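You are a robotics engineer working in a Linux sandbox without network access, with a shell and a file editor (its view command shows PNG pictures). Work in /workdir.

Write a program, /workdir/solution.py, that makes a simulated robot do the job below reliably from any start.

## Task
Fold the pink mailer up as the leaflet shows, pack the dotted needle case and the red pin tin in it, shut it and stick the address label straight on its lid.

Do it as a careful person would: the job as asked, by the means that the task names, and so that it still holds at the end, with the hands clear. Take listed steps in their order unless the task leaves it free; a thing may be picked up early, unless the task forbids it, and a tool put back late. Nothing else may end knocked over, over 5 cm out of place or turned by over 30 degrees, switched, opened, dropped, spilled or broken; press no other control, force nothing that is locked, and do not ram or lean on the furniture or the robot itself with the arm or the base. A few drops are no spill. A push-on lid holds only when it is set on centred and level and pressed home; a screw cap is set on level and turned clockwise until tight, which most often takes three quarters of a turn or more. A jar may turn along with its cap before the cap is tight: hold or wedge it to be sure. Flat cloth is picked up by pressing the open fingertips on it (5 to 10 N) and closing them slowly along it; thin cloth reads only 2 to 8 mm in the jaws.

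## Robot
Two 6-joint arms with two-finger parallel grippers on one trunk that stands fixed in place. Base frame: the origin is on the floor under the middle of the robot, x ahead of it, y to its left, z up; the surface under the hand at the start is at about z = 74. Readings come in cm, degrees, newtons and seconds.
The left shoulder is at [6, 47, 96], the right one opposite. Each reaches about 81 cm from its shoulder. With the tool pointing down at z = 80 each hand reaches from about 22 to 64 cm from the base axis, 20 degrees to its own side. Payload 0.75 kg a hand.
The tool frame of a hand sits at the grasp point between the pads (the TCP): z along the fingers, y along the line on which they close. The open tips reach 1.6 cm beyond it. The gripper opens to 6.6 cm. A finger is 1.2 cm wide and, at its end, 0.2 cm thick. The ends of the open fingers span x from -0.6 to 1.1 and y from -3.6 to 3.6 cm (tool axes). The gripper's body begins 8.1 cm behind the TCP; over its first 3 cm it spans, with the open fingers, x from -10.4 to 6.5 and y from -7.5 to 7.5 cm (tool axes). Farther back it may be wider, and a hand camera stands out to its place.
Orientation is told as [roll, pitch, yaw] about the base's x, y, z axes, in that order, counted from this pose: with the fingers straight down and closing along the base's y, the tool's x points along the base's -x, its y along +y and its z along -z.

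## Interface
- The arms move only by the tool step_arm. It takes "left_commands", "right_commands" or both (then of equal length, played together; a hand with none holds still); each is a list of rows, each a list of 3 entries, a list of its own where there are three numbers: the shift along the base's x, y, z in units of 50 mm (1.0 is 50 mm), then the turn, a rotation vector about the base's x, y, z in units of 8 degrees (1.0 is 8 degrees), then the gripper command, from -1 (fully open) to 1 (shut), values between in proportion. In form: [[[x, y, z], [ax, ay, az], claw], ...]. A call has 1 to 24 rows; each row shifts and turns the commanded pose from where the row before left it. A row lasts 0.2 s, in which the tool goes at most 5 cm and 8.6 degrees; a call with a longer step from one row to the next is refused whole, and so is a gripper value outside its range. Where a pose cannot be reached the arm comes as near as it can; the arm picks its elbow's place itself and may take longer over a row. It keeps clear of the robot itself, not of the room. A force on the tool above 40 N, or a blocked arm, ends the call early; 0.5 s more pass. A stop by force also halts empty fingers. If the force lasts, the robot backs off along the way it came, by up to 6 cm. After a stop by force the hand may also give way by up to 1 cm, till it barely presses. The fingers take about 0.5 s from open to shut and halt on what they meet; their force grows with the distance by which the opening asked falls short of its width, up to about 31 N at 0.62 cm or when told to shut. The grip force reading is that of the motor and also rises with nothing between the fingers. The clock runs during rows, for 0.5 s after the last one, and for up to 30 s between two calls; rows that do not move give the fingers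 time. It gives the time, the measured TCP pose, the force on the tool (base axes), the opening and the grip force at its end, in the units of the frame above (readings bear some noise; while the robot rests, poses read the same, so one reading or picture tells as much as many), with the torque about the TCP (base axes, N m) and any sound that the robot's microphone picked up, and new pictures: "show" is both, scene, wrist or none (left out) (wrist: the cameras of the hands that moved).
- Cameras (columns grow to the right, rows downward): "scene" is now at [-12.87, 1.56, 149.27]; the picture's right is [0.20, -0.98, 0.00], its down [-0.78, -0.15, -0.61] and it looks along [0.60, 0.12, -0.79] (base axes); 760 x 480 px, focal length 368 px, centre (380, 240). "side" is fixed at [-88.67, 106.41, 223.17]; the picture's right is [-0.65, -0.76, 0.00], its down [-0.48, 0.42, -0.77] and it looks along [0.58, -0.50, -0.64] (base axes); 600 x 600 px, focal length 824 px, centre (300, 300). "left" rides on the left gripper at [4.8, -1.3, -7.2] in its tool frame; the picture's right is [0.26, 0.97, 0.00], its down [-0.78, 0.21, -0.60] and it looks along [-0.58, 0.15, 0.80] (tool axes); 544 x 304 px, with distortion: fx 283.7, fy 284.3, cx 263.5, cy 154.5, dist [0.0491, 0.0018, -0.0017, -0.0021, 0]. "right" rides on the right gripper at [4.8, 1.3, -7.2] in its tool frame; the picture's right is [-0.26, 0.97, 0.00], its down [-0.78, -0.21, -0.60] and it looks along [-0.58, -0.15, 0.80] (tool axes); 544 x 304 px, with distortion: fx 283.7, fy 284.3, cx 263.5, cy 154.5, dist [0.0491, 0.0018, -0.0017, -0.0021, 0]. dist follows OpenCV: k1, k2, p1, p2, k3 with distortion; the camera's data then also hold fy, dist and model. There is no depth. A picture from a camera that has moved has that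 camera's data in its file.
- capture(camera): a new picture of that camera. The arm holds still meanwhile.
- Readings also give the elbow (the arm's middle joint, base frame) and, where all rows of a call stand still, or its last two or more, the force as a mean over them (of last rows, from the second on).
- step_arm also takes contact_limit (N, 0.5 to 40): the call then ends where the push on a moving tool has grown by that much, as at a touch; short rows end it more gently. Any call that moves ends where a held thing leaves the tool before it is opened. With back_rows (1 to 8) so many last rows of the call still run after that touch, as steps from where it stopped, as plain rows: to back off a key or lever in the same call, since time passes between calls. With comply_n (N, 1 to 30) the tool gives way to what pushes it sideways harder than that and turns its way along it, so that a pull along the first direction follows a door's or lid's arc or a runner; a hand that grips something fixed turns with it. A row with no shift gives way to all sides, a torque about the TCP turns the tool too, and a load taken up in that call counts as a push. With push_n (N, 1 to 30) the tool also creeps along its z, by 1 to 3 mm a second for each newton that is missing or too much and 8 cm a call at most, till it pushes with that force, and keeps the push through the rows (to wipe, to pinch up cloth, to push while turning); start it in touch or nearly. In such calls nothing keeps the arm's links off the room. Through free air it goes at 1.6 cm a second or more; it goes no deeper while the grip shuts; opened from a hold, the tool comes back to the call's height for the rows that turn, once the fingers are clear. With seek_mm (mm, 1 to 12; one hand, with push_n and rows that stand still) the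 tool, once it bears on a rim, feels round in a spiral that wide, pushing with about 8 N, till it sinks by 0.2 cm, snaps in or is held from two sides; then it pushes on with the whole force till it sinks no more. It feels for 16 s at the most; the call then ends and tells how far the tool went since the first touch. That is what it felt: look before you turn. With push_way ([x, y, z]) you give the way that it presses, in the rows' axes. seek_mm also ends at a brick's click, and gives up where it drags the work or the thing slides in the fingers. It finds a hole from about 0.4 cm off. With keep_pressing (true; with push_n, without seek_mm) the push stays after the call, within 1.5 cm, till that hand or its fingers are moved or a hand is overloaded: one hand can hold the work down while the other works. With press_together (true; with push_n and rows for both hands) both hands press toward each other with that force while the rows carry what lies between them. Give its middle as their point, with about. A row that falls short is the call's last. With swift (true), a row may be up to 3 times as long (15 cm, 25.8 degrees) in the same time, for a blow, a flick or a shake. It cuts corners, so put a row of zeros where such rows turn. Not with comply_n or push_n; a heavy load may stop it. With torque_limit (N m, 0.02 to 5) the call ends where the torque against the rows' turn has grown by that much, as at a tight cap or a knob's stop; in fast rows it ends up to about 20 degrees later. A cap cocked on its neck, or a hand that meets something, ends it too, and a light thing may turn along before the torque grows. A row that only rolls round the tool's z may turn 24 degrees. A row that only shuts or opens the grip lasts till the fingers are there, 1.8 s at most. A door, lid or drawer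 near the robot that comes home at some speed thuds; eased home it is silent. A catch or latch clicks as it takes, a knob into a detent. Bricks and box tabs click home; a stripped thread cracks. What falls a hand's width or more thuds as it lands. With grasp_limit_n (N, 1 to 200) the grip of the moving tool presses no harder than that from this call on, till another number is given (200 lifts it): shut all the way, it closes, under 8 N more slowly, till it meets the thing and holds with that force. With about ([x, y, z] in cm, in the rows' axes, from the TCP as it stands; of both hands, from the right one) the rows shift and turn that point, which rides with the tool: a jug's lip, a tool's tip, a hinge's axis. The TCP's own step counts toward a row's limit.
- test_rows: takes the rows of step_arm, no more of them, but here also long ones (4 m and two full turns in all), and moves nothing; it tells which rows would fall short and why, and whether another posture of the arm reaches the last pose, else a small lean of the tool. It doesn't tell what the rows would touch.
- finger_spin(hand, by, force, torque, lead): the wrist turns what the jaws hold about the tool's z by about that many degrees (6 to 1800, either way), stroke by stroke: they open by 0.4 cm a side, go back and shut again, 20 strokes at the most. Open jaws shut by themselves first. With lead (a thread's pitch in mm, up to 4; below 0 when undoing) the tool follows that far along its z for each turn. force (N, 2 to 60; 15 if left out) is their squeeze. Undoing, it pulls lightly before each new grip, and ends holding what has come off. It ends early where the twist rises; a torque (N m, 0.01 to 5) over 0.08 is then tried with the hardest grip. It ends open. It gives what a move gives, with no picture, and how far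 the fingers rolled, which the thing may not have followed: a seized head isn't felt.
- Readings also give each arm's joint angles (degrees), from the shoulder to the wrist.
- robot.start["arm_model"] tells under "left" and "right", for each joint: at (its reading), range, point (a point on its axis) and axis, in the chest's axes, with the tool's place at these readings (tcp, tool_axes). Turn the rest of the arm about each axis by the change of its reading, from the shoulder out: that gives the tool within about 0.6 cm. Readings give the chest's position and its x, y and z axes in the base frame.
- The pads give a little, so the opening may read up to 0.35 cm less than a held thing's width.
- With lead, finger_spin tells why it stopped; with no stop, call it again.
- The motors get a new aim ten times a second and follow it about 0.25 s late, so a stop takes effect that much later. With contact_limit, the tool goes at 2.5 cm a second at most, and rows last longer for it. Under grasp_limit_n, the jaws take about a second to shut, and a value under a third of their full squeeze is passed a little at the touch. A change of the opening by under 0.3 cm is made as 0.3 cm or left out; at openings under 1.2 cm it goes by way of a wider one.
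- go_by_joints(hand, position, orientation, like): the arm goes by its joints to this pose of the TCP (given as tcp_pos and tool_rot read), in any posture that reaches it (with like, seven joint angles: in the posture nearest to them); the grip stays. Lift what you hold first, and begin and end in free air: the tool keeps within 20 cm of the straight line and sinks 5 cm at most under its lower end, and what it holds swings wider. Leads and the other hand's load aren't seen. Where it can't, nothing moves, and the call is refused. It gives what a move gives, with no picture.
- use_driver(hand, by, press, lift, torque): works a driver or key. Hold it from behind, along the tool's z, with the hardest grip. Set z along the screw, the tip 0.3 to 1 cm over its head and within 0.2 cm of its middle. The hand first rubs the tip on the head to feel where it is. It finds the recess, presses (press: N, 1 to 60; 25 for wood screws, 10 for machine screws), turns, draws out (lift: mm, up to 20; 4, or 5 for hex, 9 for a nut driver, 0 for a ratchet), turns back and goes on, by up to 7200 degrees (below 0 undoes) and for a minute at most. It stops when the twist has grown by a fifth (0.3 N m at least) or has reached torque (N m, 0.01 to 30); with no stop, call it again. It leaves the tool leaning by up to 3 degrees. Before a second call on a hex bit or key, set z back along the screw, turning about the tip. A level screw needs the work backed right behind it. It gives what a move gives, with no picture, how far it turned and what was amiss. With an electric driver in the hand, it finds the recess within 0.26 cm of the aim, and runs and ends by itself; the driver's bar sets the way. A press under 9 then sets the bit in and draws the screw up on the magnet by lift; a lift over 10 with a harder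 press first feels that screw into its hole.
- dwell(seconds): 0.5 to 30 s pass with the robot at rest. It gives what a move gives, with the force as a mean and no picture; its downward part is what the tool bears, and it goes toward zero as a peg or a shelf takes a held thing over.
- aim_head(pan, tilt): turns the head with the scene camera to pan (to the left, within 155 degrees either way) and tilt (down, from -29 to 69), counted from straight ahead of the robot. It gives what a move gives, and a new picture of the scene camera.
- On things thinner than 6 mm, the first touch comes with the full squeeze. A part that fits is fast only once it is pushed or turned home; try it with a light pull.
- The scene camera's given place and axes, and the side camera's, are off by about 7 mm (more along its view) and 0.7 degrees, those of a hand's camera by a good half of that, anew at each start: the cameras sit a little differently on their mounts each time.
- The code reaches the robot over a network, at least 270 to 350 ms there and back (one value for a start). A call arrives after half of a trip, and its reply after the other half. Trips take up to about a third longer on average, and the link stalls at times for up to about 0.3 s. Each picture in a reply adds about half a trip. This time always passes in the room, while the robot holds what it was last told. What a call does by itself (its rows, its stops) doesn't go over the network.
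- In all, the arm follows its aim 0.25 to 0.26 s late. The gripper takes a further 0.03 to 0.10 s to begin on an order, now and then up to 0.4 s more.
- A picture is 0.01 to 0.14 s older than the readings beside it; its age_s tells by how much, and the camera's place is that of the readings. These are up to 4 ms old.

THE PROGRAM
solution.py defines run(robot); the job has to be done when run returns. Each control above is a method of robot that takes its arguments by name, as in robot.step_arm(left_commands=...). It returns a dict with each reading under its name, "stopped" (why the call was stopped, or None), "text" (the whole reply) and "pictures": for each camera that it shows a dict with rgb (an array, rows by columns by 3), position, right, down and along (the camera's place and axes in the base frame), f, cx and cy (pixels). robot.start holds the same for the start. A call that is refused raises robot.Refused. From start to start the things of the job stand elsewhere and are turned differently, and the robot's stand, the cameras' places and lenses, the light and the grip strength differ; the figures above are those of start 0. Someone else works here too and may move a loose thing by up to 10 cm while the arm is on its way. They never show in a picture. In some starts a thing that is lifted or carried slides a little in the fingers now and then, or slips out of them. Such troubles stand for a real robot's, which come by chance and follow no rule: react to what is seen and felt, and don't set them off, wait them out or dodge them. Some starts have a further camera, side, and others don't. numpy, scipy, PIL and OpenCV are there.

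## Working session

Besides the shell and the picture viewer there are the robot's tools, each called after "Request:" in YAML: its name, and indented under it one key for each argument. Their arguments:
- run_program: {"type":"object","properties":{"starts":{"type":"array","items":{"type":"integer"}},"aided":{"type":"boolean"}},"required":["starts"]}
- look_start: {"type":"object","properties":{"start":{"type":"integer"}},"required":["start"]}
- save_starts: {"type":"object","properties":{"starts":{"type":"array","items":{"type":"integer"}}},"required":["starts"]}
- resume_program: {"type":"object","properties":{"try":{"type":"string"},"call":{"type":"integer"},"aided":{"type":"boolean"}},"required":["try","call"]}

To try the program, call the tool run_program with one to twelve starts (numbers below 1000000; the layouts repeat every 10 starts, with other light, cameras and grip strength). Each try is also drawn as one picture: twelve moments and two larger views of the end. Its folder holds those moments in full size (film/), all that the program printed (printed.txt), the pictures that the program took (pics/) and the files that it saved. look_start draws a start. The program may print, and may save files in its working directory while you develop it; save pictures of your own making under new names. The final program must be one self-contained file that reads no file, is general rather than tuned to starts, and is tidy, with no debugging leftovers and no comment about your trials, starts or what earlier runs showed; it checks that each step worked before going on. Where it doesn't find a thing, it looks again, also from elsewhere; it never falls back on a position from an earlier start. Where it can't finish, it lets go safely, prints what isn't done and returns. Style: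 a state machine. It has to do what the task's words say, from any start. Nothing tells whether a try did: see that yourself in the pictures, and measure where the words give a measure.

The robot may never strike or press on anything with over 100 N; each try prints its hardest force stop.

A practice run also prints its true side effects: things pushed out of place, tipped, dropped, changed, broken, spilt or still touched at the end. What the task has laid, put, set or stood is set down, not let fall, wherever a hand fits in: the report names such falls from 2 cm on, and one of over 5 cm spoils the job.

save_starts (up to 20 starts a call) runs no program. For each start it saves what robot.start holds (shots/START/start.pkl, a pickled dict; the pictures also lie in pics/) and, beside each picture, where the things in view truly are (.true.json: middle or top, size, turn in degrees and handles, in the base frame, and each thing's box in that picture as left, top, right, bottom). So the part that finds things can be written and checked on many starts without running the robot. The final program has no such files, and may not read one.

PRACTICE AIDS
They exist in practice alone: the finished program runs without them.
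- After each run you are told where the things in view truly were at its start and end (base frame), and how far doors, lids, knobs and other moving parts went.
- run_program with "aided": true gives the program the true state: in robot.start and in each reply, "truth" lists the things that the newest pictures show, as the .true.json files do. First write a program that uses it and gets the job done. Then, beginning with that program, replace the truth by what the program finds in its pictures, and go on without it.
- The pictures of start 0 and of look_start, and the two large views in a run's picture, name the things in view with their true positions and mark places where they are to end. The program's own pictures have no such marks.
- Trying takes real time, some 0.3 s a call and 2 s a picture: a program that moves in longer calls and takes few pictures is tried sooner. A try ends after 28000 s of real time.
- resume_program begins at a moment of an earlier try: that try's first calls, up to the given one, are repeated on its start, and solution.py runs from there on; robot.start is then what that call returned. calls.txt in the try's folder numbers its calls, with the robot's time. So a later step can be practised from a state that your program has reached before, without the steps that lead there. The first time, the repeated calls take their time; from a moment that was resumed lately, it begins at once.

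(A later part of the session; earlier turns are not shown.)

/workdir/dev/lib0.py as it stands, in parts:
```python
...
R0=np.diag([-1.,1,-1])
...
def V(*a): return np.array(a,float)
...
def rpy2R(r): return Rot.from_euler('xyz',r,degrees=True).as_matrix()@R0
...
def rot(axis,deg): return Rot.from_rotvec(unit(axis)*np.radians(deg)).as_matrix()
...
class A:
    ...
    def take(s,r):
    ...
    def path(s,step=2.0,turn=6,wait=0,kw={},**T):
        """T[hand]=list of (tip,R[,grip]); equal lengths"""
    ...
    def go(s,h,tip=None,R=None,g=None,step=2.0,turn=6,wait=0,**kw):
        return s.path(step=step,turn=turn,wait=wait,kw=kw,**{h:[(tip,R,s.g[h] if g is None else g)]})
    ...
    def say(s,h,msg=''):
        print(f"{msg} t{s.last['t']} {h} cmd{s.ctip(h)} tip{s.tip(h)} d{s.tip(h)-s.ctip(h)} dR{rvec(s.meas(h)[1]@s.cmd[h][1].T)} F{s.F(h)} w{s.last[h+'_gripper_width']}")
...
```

```bash
cd /workdir; ls runs; for d in $(ls -d runs/* | tail -2); do grep -v left $d/out.txt | sed 's/cmd.*\] d\[/d[/'; python3 -c "
import pickle,time
L=pickle.load(open('$d/log.pkl','rb'))
print(time.ctime(L[0]['real']),time.ctime(L[-1]['real']),[(round(b['t']-a['t'],1),round(b['real']-a['real'],1)) for a,b in zip(L,L[1:9])])"; done
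```

```text
002_start2
003_start2
004_start9
005_start2
005_start9
0 t5.0 right d[-0.13 -0.15 -0.17] dR[-1.9   0.19 -0.22] F[ 1.6  0.5 -0.4] w0.0
dn t6.1 right d[-0.07 -0.07  0.13] dR[-1.6  0.  -0.2] F[1.2 0.9 1. ] w0.0
dn t7.2 right d[-0.06 -0.12  0.35] dR[-1.4  -0.18 -0.18] F[-0.2  0.8  0.8] w0.0
dn t8.3 right d[-0.01 -0.06  0.63] dR[-1.1  -0.45 -0.31] F[-0.2  0.6  1.1] w0.0
dn t9.4 right d[0.02 0.02 0.59] dR[-1.1  -0.45 -0.31] F[0.  0.  1.4] w0.0
dn slow t11.9 right d[-0.07 -0.03  0.56] dR[-1.2  -0.37  0.03] F[0.7 1.  1.6] w0.0
dn rest t14.6 right d[-0.09 -0.05  0.51] dR[-1.2  -0.37 -0.07] F[-0.3  0.6  1.3] w0.0
up t15.7 right d[-0.09 -0.09  0.18] dR[-1.3  -0.27 -0.22] F[0.4 1.  0. ] w0.0
up t16.8 right d[-0.15 -0.18 -0.14] dR[-1.5  -0.09 -0.14] F[ 1.4  0.9 -0.3] w0.0
up t17.8 right d[-0.29 -0.29 -0.49] dR[-1.9   0.28 -0.18] F[ 0.3  0.8 -0.6] w0.0
up t18.9 right d[-0.36 -0.39 -0.82] dR[-2.2   0.56 -0.16] F[ 0.4  0.9 -1.4] w0.0
up slow t21.4 right d[-0.49 -0.56 -0.97] dR[-2.5   0.83 -0.14] F[ 0.4  0.1 -2. ] w0.0
up rest t24.0 right d[-0.44 -0.53 -0.88] dR[-2.4   0.74 -0.18] F[-0.2  0.2 -2.4] w0.0
fw t25.2 right d[-0.5  -0.44 -0.63] dR[-2.1   0.56 -0.26] F[-0.9 -0.6 -1.3] w0.0
fw t26.3 right d[-0.44 -0.38 -0.38] dR[-1.9   0.37 -0.34] F[-2.2 -1.  -0.3] w0.0
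fw t27.4 right d[-0.46 -0.27 -0.11] dR[-1.6   0.19 -0.32] F[-0.4 -1.  -1.1] w0.0
fw t28.5 right d[-0.46 -0.25  0.14] dR[-1.4  0.  -0.3] F[-0.5 -2.2  0. ] w0.0
fw slow t31.0 right d[-0.38 -0.2   0.19] dR[-1.4  0.  -0.3] F[-1.3 -1.4  0.8] w0.0
fw rest t33.7 right d[-0.34 -0.17  0.2 ] dR[-1.4  0.  -0.3] F[-1.4 -1.2  0.1] w0.0
bk t34.8 right d[-0.03 -0.16  0.21] dR[-1.4  0.  -0.3] F[-0.2 -0.5  0.8] w0.0
bk t35.9 right d[-0.04 -0.25 -0.07] dR[-1.6   0.19 -0.22] F[ 1.5  0.7 -0.6] w0.0
bk t37.0 right d[-0.02 -0.23 -0.21] dR[-1.8   0.37 -0.14] F[ 1.1  1.2 -0.4] w0.0
bk t38.1 right d[-0.13 -0.25 -0.49] dR[-2.    0.56 -0.26] F[ 3.1  2.  -1.2] w0.0
bk slow t40.6 right d[-0.03 -0.31 -0.66] dR[-2.2   0.56 -0.16] F[ 2.3  3.2 -0.3] w0.0
bk rest t43.3 right d[-0.05 -0.32 -0.63] dR[-2.2   0.46 -0.2 ] F[ 2.   2.1 -1.5] w0.0
rt t44.4 right d[-0.25 -0.23 -0.6 ] dR[-2.2   0.55 -0.06] F[ 1.6  1.2 -0.6] w0.0
rt t45.5 right d[-0.26 -0.22 -0.61] dR[-2.2   0.55  0.04] F[ 2.2  2.7 -1.2] w0.0
rt t46.6 right d[-0.29 -0.19 -0.54] dR[-2.2   0.55  0.04] F[ 2.2  2.4 -0.8] w0.0
rt t47.7 right d[-0.33 -0.12 -0.53] dR[-2.1   0.55 -0.06] F[ 2.6  2.3 -1.7] w0.0
rt slow t50.2 right d[-0.16 -0.19 -0.4 ] dR[-2.    0.46 -0.1 ] F[ 1.9  2.1 -1.5] w0.0
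rt rest t52.9 right d[-0.2  -0.22 -0.4 ] dR[-2.    0.55 -0.06] F[ 2.5  1.6 -0.5] w0.0
lf t54.0 right d[-0.26 -0.51 -0.38] dR[-2.    0.56 -0.26] F[ 0.6  1.2 -0.6] w0.0
lf t55.1 right d[-0.28 -0.56 -0.24] dR[-1.9   0.46 -0.3 ] F[-0.2 -0.4 -0.4] w0.0
lf t56.1 right d[-0.32 -0.53 -0.04] dR[-1.7   0.28 -0.38] F[-0.8 -0.7 -0.3] w0.0
lf t57.3 right d[-0.25 -0.43  0.22] dR[-1.5   0.01 -0.4 ] F[-1.2 -0.8  0. ] w0.0
lf slow t59.8 right d[-0.18 -0.5   0.26] dR[-1.4  -0.18 -0.38] F[-2.3 -2.3  1.3] w0.0
lf rest t62.6 right d[-0.1  -0.42  0.27] dR[-1.4  -0.18 -0.38] F[-0.9 -1.4 -0.2] w0.0
real 74.3066201210022
Wed Dec 23 21:23:47 2026 Wed Dec 23 21:25:01 2026 [(4.0, 4.8), (1.0, 1.4), (1.1, 1.7), (1.1, 1.2), (1.1, 1.1), (1.1, 1.0), (2.5, 2.4), (2.7, 3.0)]
0 t5.1 right d[-0.13 -0.29 -0.32] dR[-2.3   0.1  -0.16] F[ 2.5  1.  -1. ] w0.0
dn t6.2 right d[-0.09 -0.23  0.01] dR[-2.    0.01 -0.3 ] F[ 1.6  0.8 -1. ] w0.0
dn t7.3 right d[-0.04 -0.13  0.3 ] dR[-1.7  -0.27 -0.32] F[1.1 0.6 0.4] w0.0
dn t8.4 right d[ 0.02 -0.07  0.57] dR[-1.4  -0.54 -0.45] F[0.7 0.1 0.6] w0.0
dn t9.5 right d[ 0.01 -0.06  0.67] dR[-1.3  -0.64 -0.29] F[0.2 0.1 1.3] w0.0
dn slow t11.9 right d[-0.03 -0.08  0.71] dR[-1.2  -0.64 -0.39] F[0.2 0.  2. ] w0.0
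dn rest t14.6 right d[-0.08 -0.14  0.64] dR[-1.3  -0.64 -0.39] F[0.1 0.2 1.5] w0.0
up t15.6 right d[-0.1  -0.16  0.3 ] dR[-1.4  -0.54 -0.45] F[-0.8  0.2 -0.1] w0.0
up t16.7 right d[-0.24 -0.29 -0.05] dR[-1.8  -0.09 -0.34] F[-0.2  0.  -0.9] w0.0
up t17.8 right d[-0.33 -0.37 -0.38] dR[-2.1   0.19 -0.32] F[ 0.2  0.9 -0.8] w0.0
up t18.8 right d[-0.44 -0.5  -0.69] dR[-2.4   0.47 -0.4 ] F[ 0.7  0.6 -1.4] w0.0
up slow t21.3 right d[-0.5  -0.6  -0.92] dR[-2.7   0.75 -0.38] F[ 0.6 -0.1 -1.5] w0.0
up rest t24.1 right d[-0.45 -0.54 -0.78] dR[-2.6   0.65 -0.32] F[-0.9  1.  -2. ] w0.0
fw t25.1 right d[-0.6  -0.47 -0.62] dR[-2.4   0.56 -0.36] F[-0.4 -0.7 -1.5] w0.0
fw t26.4 right d[-0.51 -0.38 -0.28] dR[-2.2   0.38 -0.44] F[-1.  -0.3 -1.8] w0.0
fw t27.5 right d[-0.44 -0.42 -0.09] dR[-2.    0.1  -0.46] F[-1.2 -1.6 -1.7] w0.0
fw t28.6 right d[-0.41 -0.32  0.17] dR[-1.7  -0.18 -0.48] F[-2.9 -1.6 -0.1] w0.0
fw slow t31.1 right d[-0.4  -0.28  0.23] dR[-1.6  -0.18 -0.48] F[-2.5 -1.8  0.5] w0.0
fw rest t33.8 right d[-0.32 -0.25  0.25] dR[-1.6  -0.18 -0.38] F[-2.7 -2.1 -0.3] w0.0
bk t34.9 right d[-0.05 -0.21  0.25] dR[-1.6  -0.18 -0.38] F[ 0.8 -0.2  0.8] w0.0
bk t35.9 right d[-0.06 -0.25  0.02] dR[-1.8  -0.09 -0.34] F[1.3 0.4 0. ] w0.0
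bk t37.0 right d[-0.11 -0.21 -0.2 ] dR[-2.    0.19 -0.22] F[1.7 2.5 0.4] w0.0
bk t38.0 right d[-0.12 -0.22 -0.39] dR[-2.2   0.37 -0.24] F[ 2.6  1.8 -0.2] w0.0
bk slow t40.5 right d[-0.09 -0.28 -0.37] dR[-2.2   0.37 -0.24] F[ 2.3  2.9 -0.6] w0.0
bk rest t43.1 right d[-0.13 -0.32 -0.38] dR[-2.3   0.37 -0.24] F[ 2.3  2.4 -0.6] w0.0
rt t44.2 right d[-0.25 -0.15 -0.41] dR[-2.3   0.37 -0.24] F[ 3.   3.1 -1.2] w0.0
rt t45.4 right d[-0.27 -0.15 -0.47] dR[-2.3   0.37 -0.14] F[ 2.6  2.1 -0.4] w0.0
rt t46.5 right d[-0.28 -0.19 -0.45] dR[-2.3   0.37 -0.14] F[ 2.1  2.4 -0.6] w0.0
rt t47.5 right d[-0.17 -0.18 -0.39] dR[-2.2   0.28 -0.18] F[ 1.2  2.4 -0.5] w0.0
rt slow t50.1 right d[-0.26 -0.1  -0.27] dR[-2.2   0.28 -0.18] F[ 2.7  2.3 -1.5] w0.0
rt rest t52.9 right d[-0.3  -0.18 -0.3 ] dR[-2.1   0.28 -0.18] F[ 1.7  2.1 -1.1] w0.0
lf t53.9 right d[-0.31 -0.47 -0.29] dR[-2.1   0.47 -0.4 ] F[ 1.  -0.1 -1.5] w0.0
lf t55.0 right d[-0.39 -0.64 -0.2 ] dR[-2.2   0.38 -0.44] F[-0.6 -0.5 -1.7] w0.0
lf t56.1 right d[-0.32 -0.58  0.02] dR[-1.9   0.19 -0.52] F[-1.2 -2.1  0.1] w0.0
lf t57.1 right d[-0.4  -0.52  0.21] dR[-1.8  -0.09 -0.44] F[-1.6 -1.5 -0.5] w0.0
lf slow t59.6 right d[-0.23 -0.45  0.21] dR[-1.6  -0.27 -0.52] F[-2.4 -2.6 -0.1] w0.0
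lf rest t62.4 right d[-0.24 -0.41  0.24] dR[-1.7  -0.18 -0.48] F[-1.2 -2.   0.3] w0.0
real 80.03248000144958
Wed Dec 23 21:23:47 2026 Wed Dec 23 21:25:07 2026 [(4.0, 5.1), (1.1, 1.0), (1.1, 1.8), (1.1, 1.3), (1.1, 1.4), (1.1, 1.3), (2.4, 2.3), (2.7, 2.7)]
```

```bash
cd /workdir; cat > dev/kin.py <<'EOF'
import numpy as np
from scipy.spatial.transform import Rotation as Rot
JI=[0,1,3,4,5,6]
class Kin:
    def __init__(s,m,chest=(0,0,96.)):
        s.at=np.array(m['at'])[JI]; s.rng=np.array(m['range'])[JI]
        s.P=np.array(m['point'])[JI]+chest; A=np.array(m['axis'])[JI]; s.A=A/np.linalg.norm(A,axis=1)[:,None]
        s.tcp=np.array(m['tcp'])+chest; U,_,Vt=np.linalg.svd(np.array(m['tool_axes']).T); s.R=U@Vt
    def fk(s,q):
        R=np.eye(3); t=np.zeros(3); P=[];A=[]
        for p,a,d in zip(s.P,s.A,np.radians(np.asarray(q)-s.at)):
            P.append(R@p+t); A.append(R@a)
            Q=Rot.from_rotvec(a*d).as_matrix()
            t=t+R@(p-Q@p); R=R@Q
        p=R@s.tcp+t; P=np.array(P); A=np.array(A)
        J=np.vstack([np.cross(A,p-P).T*np.pi/180,A.T])
        return p,R@s.R,J,P
    def ik(s,p,R,q):
        q=np.array(q,float)
        for i in range(60):
            p1,R1,J,_=s.fk(q)
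            e=np.r_[p-p1,np.degrees(Rot.from_matrix(R@R1.T).as_rotvec())]
            if np.abs(e).max()<1e-3: break
            d=np.linalg.solve(J.T@J+1e-4*np.eye(6),J.T@e)
            q=np.clip(q+d*min(1,15/np.abs(d).max()),s.rng[:,0],s.rng[:,1])
        return q,np.abs(e).max()
EOF
python3 - <<'EOF'
import sys,pickle,numpy as np
sys.path.insert(0,'dev')
from kin import *
from lib0 import *
for run in ['005_start9','005_start2']:
  L=pickle.load(open(f'runs/{run}/log.pkl','rb'))
  for h in ['right','left']:
    K=Kin(L[0]['arm_model'][h]); print(run,h)
    q0=None
    for i,r in enumerate(L[1:]):
        q=np.array(r[h+'_joint angles'])[JI]
        p,R,_,_=K.fk(q)
        qm,_=K.ik(np.array(r[h+'_tcp_pos']),rpy2R(r[h+'_tool_rot']),q)
        qc,_=K.ik(*r['cmd'][h],q)
        if q0 is not None and i%6==5: print(i,'fkerr',p-r[h+'_tcp_pos'],'dq',qc-q0,'off',qm-qc)
        if i%6==0: q0=qc
    print(q)
EOF
```

```text
005_start9 right
5 fkerr [-0.01  0.03  0.05] dq [-0.    1.41  0.6   1.31 -1.75 -1.64] off [ 0.67 -0.86 -0.68 -3.67  1.05  3.98]
11 fkerr [ 0.01  0.01 -0.01] dq [ 0.   -1.51 -0.45 -1.53  1.67  1.84] off [ 0.7   0.41  0.12 -3.44  0.51  3.86]
17 fkerr [-0.    0.   -0.01] dq [-1.25  1.28 -2.08 -0.13  1.19 -0.78] off [ 0.83 -0.78  0.25 -3.2   0.6   3.75]
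23 fkerr [ 0.03 -0.    0.02] dq [ 1.16 -1.34  2.22  0.19 -1.23  0.63] off [ 0.57  0.61 -0.87 -3.19  1.19  3.4 ]
29 fkerr [-0.03  0.   -0.01] dq [-1.26 -1.28  2.07  0.86 -0.2  -2.05] off [ 0.72  0.58 -0.79 -3.43  1.02  3.69]
35 fkerr [0.03 0.02 0.  ] dq [ 1.36  1.22 -1.94 -0.81  0.08  2.09] off [ 0.64 -1.01  0.42 -3.4   0.77  3.81]
[ 46.5  17.2 109.3  25.4  38.6 118.9]
005_start9 left
5 fkerr [-0.02 -0.   -0.01] dq [-0.    1.4   0.6   1.27 -1.73 -1.62] off [-0.02 -0.89  0.59 -0.15 -0.54  0.39]
11 fkerr [ 0.01 -0.02 -0.01] dq [ 0.   -1.51 -0.45 -1.46  1.65  1.81] off [-0.07  0.52  1.19  0.38 -0.76 -0.25]
17 fkerr [-0.04 -0.03 -0.01] dq [-1.15  1.37 -2.23 -0.25  1.21 -0.58] off [ 0.18 -0.87  1.55  0.22 -0.9   0.33]
23 fkerr [ 0.01 -0.01  0.01] dq [ 1.07 -1.42  2.37  0.29 -1.25  0.44] off [-0.24  0.52  0.53 -0.02 -0.55 -0.05]
29 fkerr [ 0.04 -0.03  0.01] dq [ 1.29  1.22 -2.   -0.78  0.17  2.01] off [-0.12 -0.76  1.6   0.11 -0.81 -0.  ]
35 fkerr [-0.01  0.02  0.02] dq [-1.21 -1.29  2.14  0.81 -0.29 -1.97] off [ 0.24  0.42  0.56 -0.12 -0.61  0.42]
[ 41.9  18.5 109.7  29.6  39.   21.1]
005_start2 right
5 fkerr [ 0.04  0.01 -0.02] dq [-0.    1.41  0.6   1.31 -1.75 -1.64] off [ 0.6  -0.66 -0.75 -3.15  1.    3.57]
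11 fkerr [-0.02 -0.02 -0.01] dq [ 0.   -1.51 -0.45 -1.53  1.67  1.84] off [ 0.58  0.79 -0.12 -2.87  0.49  3.06]
17 fkerr [0.08 0.03 0.03] dq [-1.25  1.28 -2.08 -0.13  1.19 -0.79] off [ 0.75 -0.69  0.28 -2.52  0.59  3.03]
23 fkerr [-0.01 -0.   -0.07] dq [ 1.16 -1.34  2.22  0.19 -1.23  0.63] off [ 0.42  0.69 -0.7  -2.64  1.07  2.87]
29 fkerr [ 0.06 -0.01  0.04] dq [-1.26 -1.28  2.07  0.86 -0.2  -2.05] off [ 0.8   0.73 -0.66 -2.93  0.96  3.31]
35 fkerr [-0.02 -0.01 -0.03] dq [ 1.36  1.22 -1.94 -0.81  0.08  2.09] off [ 0.42 -0.78  0.13 -2.86  0.86  3.19]
[ 46.2  17.3 109.3  26.   38.6 118.2]
005_start2 left
5 fkerr [-0.01 -0.03  0.02] dq [ 0.    1.4   0.6   1.27 -1.73 -1.62] off [ 0.13 -0.96  0.3  -0.63 -0.35  0.76]
11 fkerr [ 0.03 -0.03  0.01] dq [-0.   -1.51 -0.45 -1.46  1.65  1.8 ] off [ 0.15  0.55  0.86 -0.34 -0.75  0.42]
17 fkerr [ 0.02 -0.01 -0.  ] dq [-1.15  1.37 -2.23 -0.25  1.21 -0.58] off [ 0.41 -0.85  1.04 -0.34 -0.66  0.94]
23 fkerr [ 0.03 -0.02  0.05] dq [ 1.07 -1.42  2.37  0.29 -1.25  0.44] off [ 0.03  0.69  0.1  -0.37 -0.11  0.44]
29 fkerr [-0.03  0.01 -0.01] dq [ 1.29  1.22 -2.   -0.78  0.17  2.01] off [-0.04 -0.66  1.21 -0.35 -0.23  0.42]
35 fkerr [-0.01  0.    0.01] dq [-1.21 -1.29  2.14  0.81 -0.29 -1.97] off [ 0.09  0.49  0.09 -0.51 -0.24  0.65]
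[ 42.1  18.7 109.1  29.   39.4  21.8]
```

```bash
cd /workdir; cat > dev/e4.py <<'EOF'
def main(a):
    a.path(left=[(V(32,30,98),R0,-1)],right=[(V(32,-30,98),R0,-1)],step=3)
    a.take(a.r.aim_head(pan=0,tilt=55))
    for h,s in (('left',1),('right',-1)):
        for p,r in [((30,s*14,88),[0,30,0]),((30,s*4,88),[0,30,0]),((26,s*6,84),[0,30,0]),((40,s*10,88),[-s*20,10,0]),((44,s*6,86),[-s*25,0,0]),((34,s*6,86),[-s*25,0,-s*90]),((34,s*6,86),[-s*25,0,0]),((34,s*6,86),[0,0,s*60])]:
            R=rot([1,0,0],r[0])@rot([0,1,0],r[1])@rot(Z,r[2])@R0
            a.go(h,V(*p),R,show='both',step=3); a.say(h,str(r))
        a.go(h,V(32,s*30,98),R0,step=3); a.say(h)
EOF
cat dev/lib0.py dev/e4.py > solution.py
```

```text
(no output)
```

Request:
run_program:
  starts: [2,7]

```text
start 2: the program ran to its end; ended at 55 s after 20 calls; force stops 0; side effects: none; picture: runs/006_start2/film.png
truly, at the start (base frame, cm): pink mailer middle [34.0, 1.7, 75.0], turned -86.0 degrees; dotted needle case middle [49.6, 26.1, 75.7], turned 117.0 degrees; pink mailer inside top [34.4, 1.7, 75.2], turned -86.0 degrees; red pin tin middle [35.7, 30.5, 75.7], turned 91.0 degrees; address label middle [36.1, -26.8, 82.4], turned -92.0 degrees; pink mailer right wall top middle [35.0, -12.4, 75.0], turned to -0.0 degrees (shut 90.0, open 0.0); pink mailer right outer wall middle [34.8, -9.4, 75.0], turned to 0.0 degrees (shut 90.0, open 0.0); pink mailer right inner wall middle [35.3, -15.4, 75.0], turned to -0.0 degrees (shut 90.0, open 0.0); pink mailer right front ear middle [27.0, -9.1, 75.0], turned to -0.0 degrees (shut 90.0, open 0.0); pink mailer right back ear middle [42.5, -7.9, 75.0], turned to 0.0 degrees (shut 90.0, open 0.0); label feeder middle [40.6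, -27.0, 78.6], turned -92.0 degrees; pink mailer left inner wall middle [32.7, 18.8, 75.0], turned to -0.0 degrees (shut 90.0, open 0.0); pink mailer front wall middle [26.2, 1.1, 75.0], turned to 0.0 degrees (shut 90.0, open 0.0); pink mailer left back ear middle [41.0, 12.5, 75.0], turned to 0.0 degrees (shut 90.0, open 0.0); black project board middle [36.6, 2.2, 74.4], turned -92.0 degrees; pink mailer left wall top middle [33.0, 15.9, 75.0], turned to -0.0 degrees (shut 90.0, open 0.0)
truly, at the end (base frame, cm): pink mailer middle [34.0, 1.7, 75.0], turned -86.0 degrees; dotted needle case middle [49.6, 26.1, 75.7], turned 117.0 degrees; pink mailer inside top [34.4, 1.7, 75.2], turned -86.0 degrees; red pin tin middle [35.7, 30.5, 75.7], turned 91.0 degrees; address label middle [36.1, -26.8, 82.4], turned -92.0 degrees; label feeder middle [40.6, -27.0, 78.6], turned -92.0 degrees; pink mailer left inner wall middle [32.7, 18.8, 75.0], turned to -0.0 degrees (shut 90.0, open 0.0); pink mailer left wall top middle [33.0, 15.9, 75.0], turned to -0.0 degrees (shut 90.0, open 0.0); pink mailer right inner wall middle [35.3, -15.4, 75.0], turned to -0.0 degrees (shut 90.0, open 0.0); pink mailer left outer wall middle [33.2, 12.8, 75.0], turned to 0.0 degrees (shut 90.0, open 0.0); pink mailer right wall top middle [35.0, -12.4, 75.0], turned to -0.0 degrees (shut 90.0, open 0.0); pink mailer left front ear middle [25.5, 11.3, 75.0], turned to -0.0 degrees (shut 90.0, open 0.0); pink mailer left back ear middle [41.0, 12.5, 75.0], turned to 0.0 degrees (shut 90.0, open 0.0); pink mailer right outer wall middle [34.8, -9.4, 75.0], turned to 0.0 degrees (shut 90.0, open 0.0); pink mailer right front ear middle [27.0, -9.1, 75.0], turned to -0.0 degrees (shut 90.0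, open 0.0); pink mailer right back ear middle [42.5, -7.9, 75.0], turned to 0.0 degrees (shut 90.0, open 0.0)
truly, parts that move: pink mailer right wall top turns from 90 (shut) to 0 (open) degrees: -0 at the start, -0 to -0 on the way, -0 at the end; pink mailer right outer wall turns from 90 (shut) to 0 (open) degrees: 0 at the start, 0 to 0 on the way, 0 at the end; pink mailer right inner wall turns from 90 (shut) to 0 (open) degrees: -0 at the start, -0 to -0 on the way, -0 at the end; pink mailer right front ear turns from 90 (shut) to 0 (open) degrees: -0 at the start, -0 to -0 on the way, -0 at the end; pink mailer right back ear turns from 90 (shut) to 0 (open) degrees: 0 at the start, 0 to 0 on the way, 0 at the end; pink mailer left inner wall turns from 90 (shut) to 0 (open) degrees: -0 at the start, -0 to -0 on the way, -0 at the end; pink mailer front wall turns from 90 (shut) to 0 (open) degrees: 0 at the start, 0 to 0 on the way, 0 at the end; pink mailer left back ear turns from 90 (shut) to 0 (open) degrees: 0 at the start, 0 to 0 on the way, 0 at the end

start 7: the program ran to its end; ended at 54 s after 20 calls; force stops 0; side effects: none; picture: runs/006_start7/film.png
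truly, at the start (base frame, cm): pink mailer middle [34.7, 1.0, 75.0], turned -95.0 degrees; dotted needle case middle [54.7, 28.7, 75.7], turned 35.0 degrees; pink mailer inside top [35.1, 1.0, 75.2], turned -95.0 degrees; red pin tin middle [31.1, 30.2, 75.7], turned 161.0 degrees; address label middle [40.8, -32.6, 82.4], turned -91.0 degrees; pink mailer left inner wall middle [36.2, 18.1, 75.0], turned to -0.0 degrees (shut 90.0, open 0.0); pink mailer left wall top middle [35.9, 15.2, 75.0], turned to -0.0 degrees (shut 90.0, open 0.0); pink mailer left outer wall middle [35.7, 12.1, 75.0], turned to 0.0 degrees (shut 90.0, open 0.0); pink mailer right wall top middle [33.5, -13.1, 75.0], turned to -0.0 degrees (shut 90.0, open 0.0); pink mailer left back ear middle [43.3, 10.6, 75.0], turned to 0.0 degrees (shut 90.0, open 0.0); pink mailer right outer wall middle [33.8, -10.0, 75.0], turned to 0.0 degrees (shut 90.0, open 0.0); pink mailer right inner wall middle [33.3, -16.1, 75.0], turned to -0.0 degrees (shut 90.0, open 0.0); pink mailer left front ear middle [27.9, 11.9, 75.0], turned to -0.0 degrees (shut 90.0, open 0.0); pink mailer right front ear middle [26.1, -8.5, 75.0], turned to -0.0 degrees (shut 90.0, open 0.0); pink mailer right back ear middle [41.6, -9.8, 75.0], turned to 0.0 degrees (shut 90.0, open 0.0); black project board middle [40.9, -3.6, 74.4], turned -91.0 degrees
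truly, at the end (base frame, cm): pink mailer middle [34.7, 1.0, 75.0], turned -95.0 degrees; dotted needle case middle [54.7, 28.7, 75.7], turned 35.0 degrees; pink mailer inside top [35.1, 1.0, 75.2], turned -95.0 degrees; red pin tin middle [31.1, 30.2, 75.7], turned 161.0 degrees; address label middle [40.8, -32.6, 82.4], turned -91.0 degrees; label feeder middle [45.3, -32.8, 78.6], turned -91.0 degrees; pink mailer left inner wall middle [36.2, 18.1, 75.0], turned to -0.0 degrees (shut 90.0, open 0.0); pink mailer right inner wall middle [33.3, -16.1, 75.0], turned to -0.0 degrees (shut 90.0, open 0.0); pink mailer left wall top middle [35.9, 15.2, 75.0], turned to -0.0 degrees (shut 90.0, open 0.0); pink mailer right wall top middle [33.5, -13.1, 75.0], turned to -0.0 degrees (shut 90.0, open 0.0); pink mailer left outer wall middle [35.7, 12.1, 75.0], turned to 0.0 degrees (shut 90.0, open 0.0); pink mailer left front ear middle [27.9, 11.9, 75.0], turned to -0.0 degrees (shut 90.0, open 0.0); pink mailer right outer wall middle [33.8, -10.0, 75.0], turned to 0.0 degrees (shut 90.0, open 0.0); pink mailer right back ear middle [41.6, -9.8, 75.0], turned to 0.0 degrees (shut 90.0, open 0.0); pink mailer right front ear middle [26.1, -8.5, 75.0], turned to -0.0 degrees (shut 90.0, open 0.0); pink mailer left back ear middle [43.3, 10.6, 75.0], turned to 0.0 degrees (shut 90.0, open 0.0)
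truly, parts that move: pink mailer left inner wall turns from 90 (shut) to 0 (open) degrees: -0 at the start, -0 to -0 on the way, -0 at the end; pink mailer left wall top turns from 90 (shut) to 0 (open) degrees: -0 at the start, -0 to -0 on the way, -0 at the end; pink mailer left outer wall turns from 90 (shut) to 0 (open) degrees: 0 at the start, 0 to 0 on the way, 0 at the end; pink mailer right wall top turns from 90 (shut) to 0 (open) degrees: -0 at the start, -0 to -0 on the way, -0 at the end; pink mailer left back ear turns from 90 (shut) to 0 (open) degrees: 0 at the start, 0 to 0 on the way, 0 at the end; pink mailer right outer wall turns from 90 (shut) to 0 (open) degrees: 0 at the start, 0 to 0 on the way, 0 at the end; pink mailer right inner wall turns from 90 (shut) to 0 (open) degrees: -0 at the start, -0 to -0 on the way, -0 at the end; pink mailer left front ear turns from 90 (shut) to 0 (open) degrees: -0 at the start, -0 to -0 on the way, -0 at the end
```

```bash
cd /workdir; ls runs; for d in $(ls -d runs/* | tail -1); do cat $d/out.txt | sed 's/cmd.*\] d\[/d[/'; ls $d/pics | grep png | tr '\n' ' '; done
```

```text
002_start2
003_start2
004_start9
005_start2
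005_start9
006_start2
006_start7
[0, 30, 0] t5.7 left d[-0.17  0.37  0.12] dR[ 0.09 -0.7   0.25] F[-2.9  2.1  0.1] w6.6
[0, 30, 0] t7.8 left d[-0.13  0.18 -0.03] dR[ 0.26 -0.6   0.15] F[-2.9  3.7  0.1] w6.6
[0, 30, 0] t9.4 left d[ 0.01  0.25 -0.82] dR[1.12 0.41 0.25] F[ 2.5 -3.7 -1. ] w6.6
[-20, 10, 0] t11.7 left d[-0.11  0.29 -0.83] dR[0.93 1.06 0.3 ] F[ 2.9 -2.6 -0.3] w6.6
[-25, 0, 0] t13.2 left d[-0.4   0.51 -0.09] dR[0.4 0.4 0.2] F[-2.3  1.9 -0.3] w6.6
[-25, 0, -90] t17.4 left d[-0.17  0.29 -0.75] dR[ 0.68  2.19 -0.2 ] F[ 1.8 -3.1 -0.9] w6.6
[-25, 0, 0] t21.9 left d[-0.22  0.33 -0.75] dR[0.6 0.5 0.2] F[ 1.6 -1.7 -0.5] w6.6
[0, 0, 60] t25.2 left d[-0.12  0.47  0.09] dR[ 1.26 -0.61  0.  ] F[-2.2  2.8  0.3] w6.6
 t28.6 left d[ 0.1  -0.04  0.17] dR[-0.4  0.1  0. ] F[ 2.1 -1.1  0.9] w6.6
[0, 30, 0] t30.8 right d[-0.01 -0.41  0.23] dR[-0.  -0.5 -0.4] F[-1.9 -0.8 -0.2] w6.6
[0, 30, 0] t32.7 right d[-0.08 -0.31  0.05] dR[-0.26 -0.4  -0.35] F[-2.6 -2.9 -0.1] w6.6
[0, 30, 0] t34.2 right d[-0.03 -0.3  -0.78] dR[-1.38  0.31 -0.4 ] F[ 3.8  3.9 -1.4] w6.6
[20, 10, 0] t36.6 right d[-0.15 -0.23 -0.94] dR[-0.93  1.06 -0.5 ] F[ 3.   2.1 -2. ] w6.6
[25, 0, 0] t38.1 right d[-0.41 -0.36 -0.  ] dR[-0.2  0.5 -0.3] F[-2.3 -1.7  0.5] w6.6
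[25, 0, 90] t42.3 right d[-0.13 -0.29 -0.74] dR[-0.88  2.19  0.1 ] F[2.1 2.1 0. ] w6.6
[25, 0, 0] t46.4 right d[-0.17 -0.38 -0.79] dR[-0.8  0.4 -0.2] F[ 1.8  2.7 -0.9] w6.6
[0, 0, -60] t50.0 right d[-0.19 -0.34  0.06] dR[-0.82 -0.59  0.2 ] F[-1.6 -2.5  0.5] w6.6
 t53.3 right d[-0.02  0.23  0.16] dR[ 0.1  0.2 -0. ] F[2.1 2.3 0.1] w6.6
real 114.75482320785522
000_left.png 000_right.png 000_scene.png 000_side.png 002_scene.png 003_left.png 003_scene.png 004_left.png 004_scene.png 005_left.png 005_scene.png 006_left.png 006_scene.png 007_left.png 007_scene.png 008_left.png 008_scene.png 009_left.png 009_scene.png 010_left.png 010_scene.png 012_right.png 012_scene.png 013_right.png 013_scene.png 014_right.png 014_scene.png 015_right.png 015_scene.png 016_right.png 016_scene.png 017_right.png 017_scene.png 018_right.png 018_scene.png 019_right.png 019_scene.png 
```

```bash
cd /workdir; cat > dev/cam.py <<'EOF'
import numpy as np, cv2, json
from PIL import Image
from scipy.spatial.transform import Rotation as Rot
class Cam:
    def __init__(s,p):
        s.rgb=p['rgb']; s.pos=np.array(p['position'],float)
        U,_,Vt=np.linalg.svd(np.array([p['right'],p['down'],p['along']],float)); s.R=U@Vt
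        s.f=np.array([p['f'],p.get('fy',p['f'])]); s.c=np.array([p['cx'],p['cy']],float); s.dist=np.array(p.get('dist',[0,0,0,0,0]),float)
    def project(s,P):
        Q=(np.asarray(P,float)-s.pos)@s.R.T
        z=np.maximum(Q[...,2],1e-3); x=Q[...,0]/z; y=Q[...,1]/z
        k1,k2,p1,p2,k3=s.dist; r2=np.minimum(x*x+y*y,4); k=1+r2*(k1+r2*(k2+r2*k3))
        return np.stack([x*k+2*p1*x*y+p2*(r2+2*x*x),y*k+p1*(r2+2*y*y)+2*p2*x*y],-1)*s.f+s.c
    def rays(s,uv):
        uv=np.asarray(uv,float); K=np.array([[s.f[0],0,s.c[0]],[0,s.f[1],s.c[1]],[0,0,1]])
        n=cv2.undistortPoints(uv.reshape(-1,1,2),K,s.dist).reshape(uv.shape)
        return np.concatenate([n,np.ones(n.shape[:-1]+(1,))],-1)@s.R
    def on_plane(s,uv,z):
        d=s.rays(uv); return s.pos+d*((z-s.pos[2])/d[...,2])[...,None]
    def sample(s,P,img=None):
        uv=s.project(P).astype(np.float32)
        return cv2.remap(s.rgb if img is None else img,uv[...,0],uv[...,1],cv2.INTER_CUBIC)
def load(path):
    p=json.load(open(path+'.json')); p['rgb']=np.array(Image.open(path+'.png').convert('RGB')); return p
EOF
python3 - <<'EOF'
import sys; sys.path.insert(0,'dev')
from cam import *
c=np.array([34.0,1.7,75.15]); y=np.radians(-86); u=np.array([np.cos(y),np.sin(y),0]); v=np.array([-np.sin(y),np.cos(y),0])
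S=10
U,Vv=np.meshgrid(np.arange(-22,22,1/S),np.arange(27,-13,-1/S))
P=c+U[...,None]*u+Vv[...,None]*v
names=['002_scene','003_left','004_left','005_left','006_left','007_left','008_left','009_left','013_right','014_right','016_right','017_right']
W=Image.new('RGB',(440*4,400*3))
for i,n in enumerate(names):
    im=Cam(load('runs/006_start2/pics/'+n)).sample(P).copy()
    for a,b in [((-8.3,-5.15),(8.3,5.15)),((-19.85,-10.55),(19.85,25.4))]:
        cv2.rectangle(im,(int((a[0]+22)*S),int((27-a[1])*S)),(int((b[0]+22)*S),int((27-b[1])*S)),(0,255,0),1)
    W.paste(Image.fromarray(im),(440*(i%4),400*(i//4)))
W.save('tmp/a.png')
EOF
```

```text
(no output)
```

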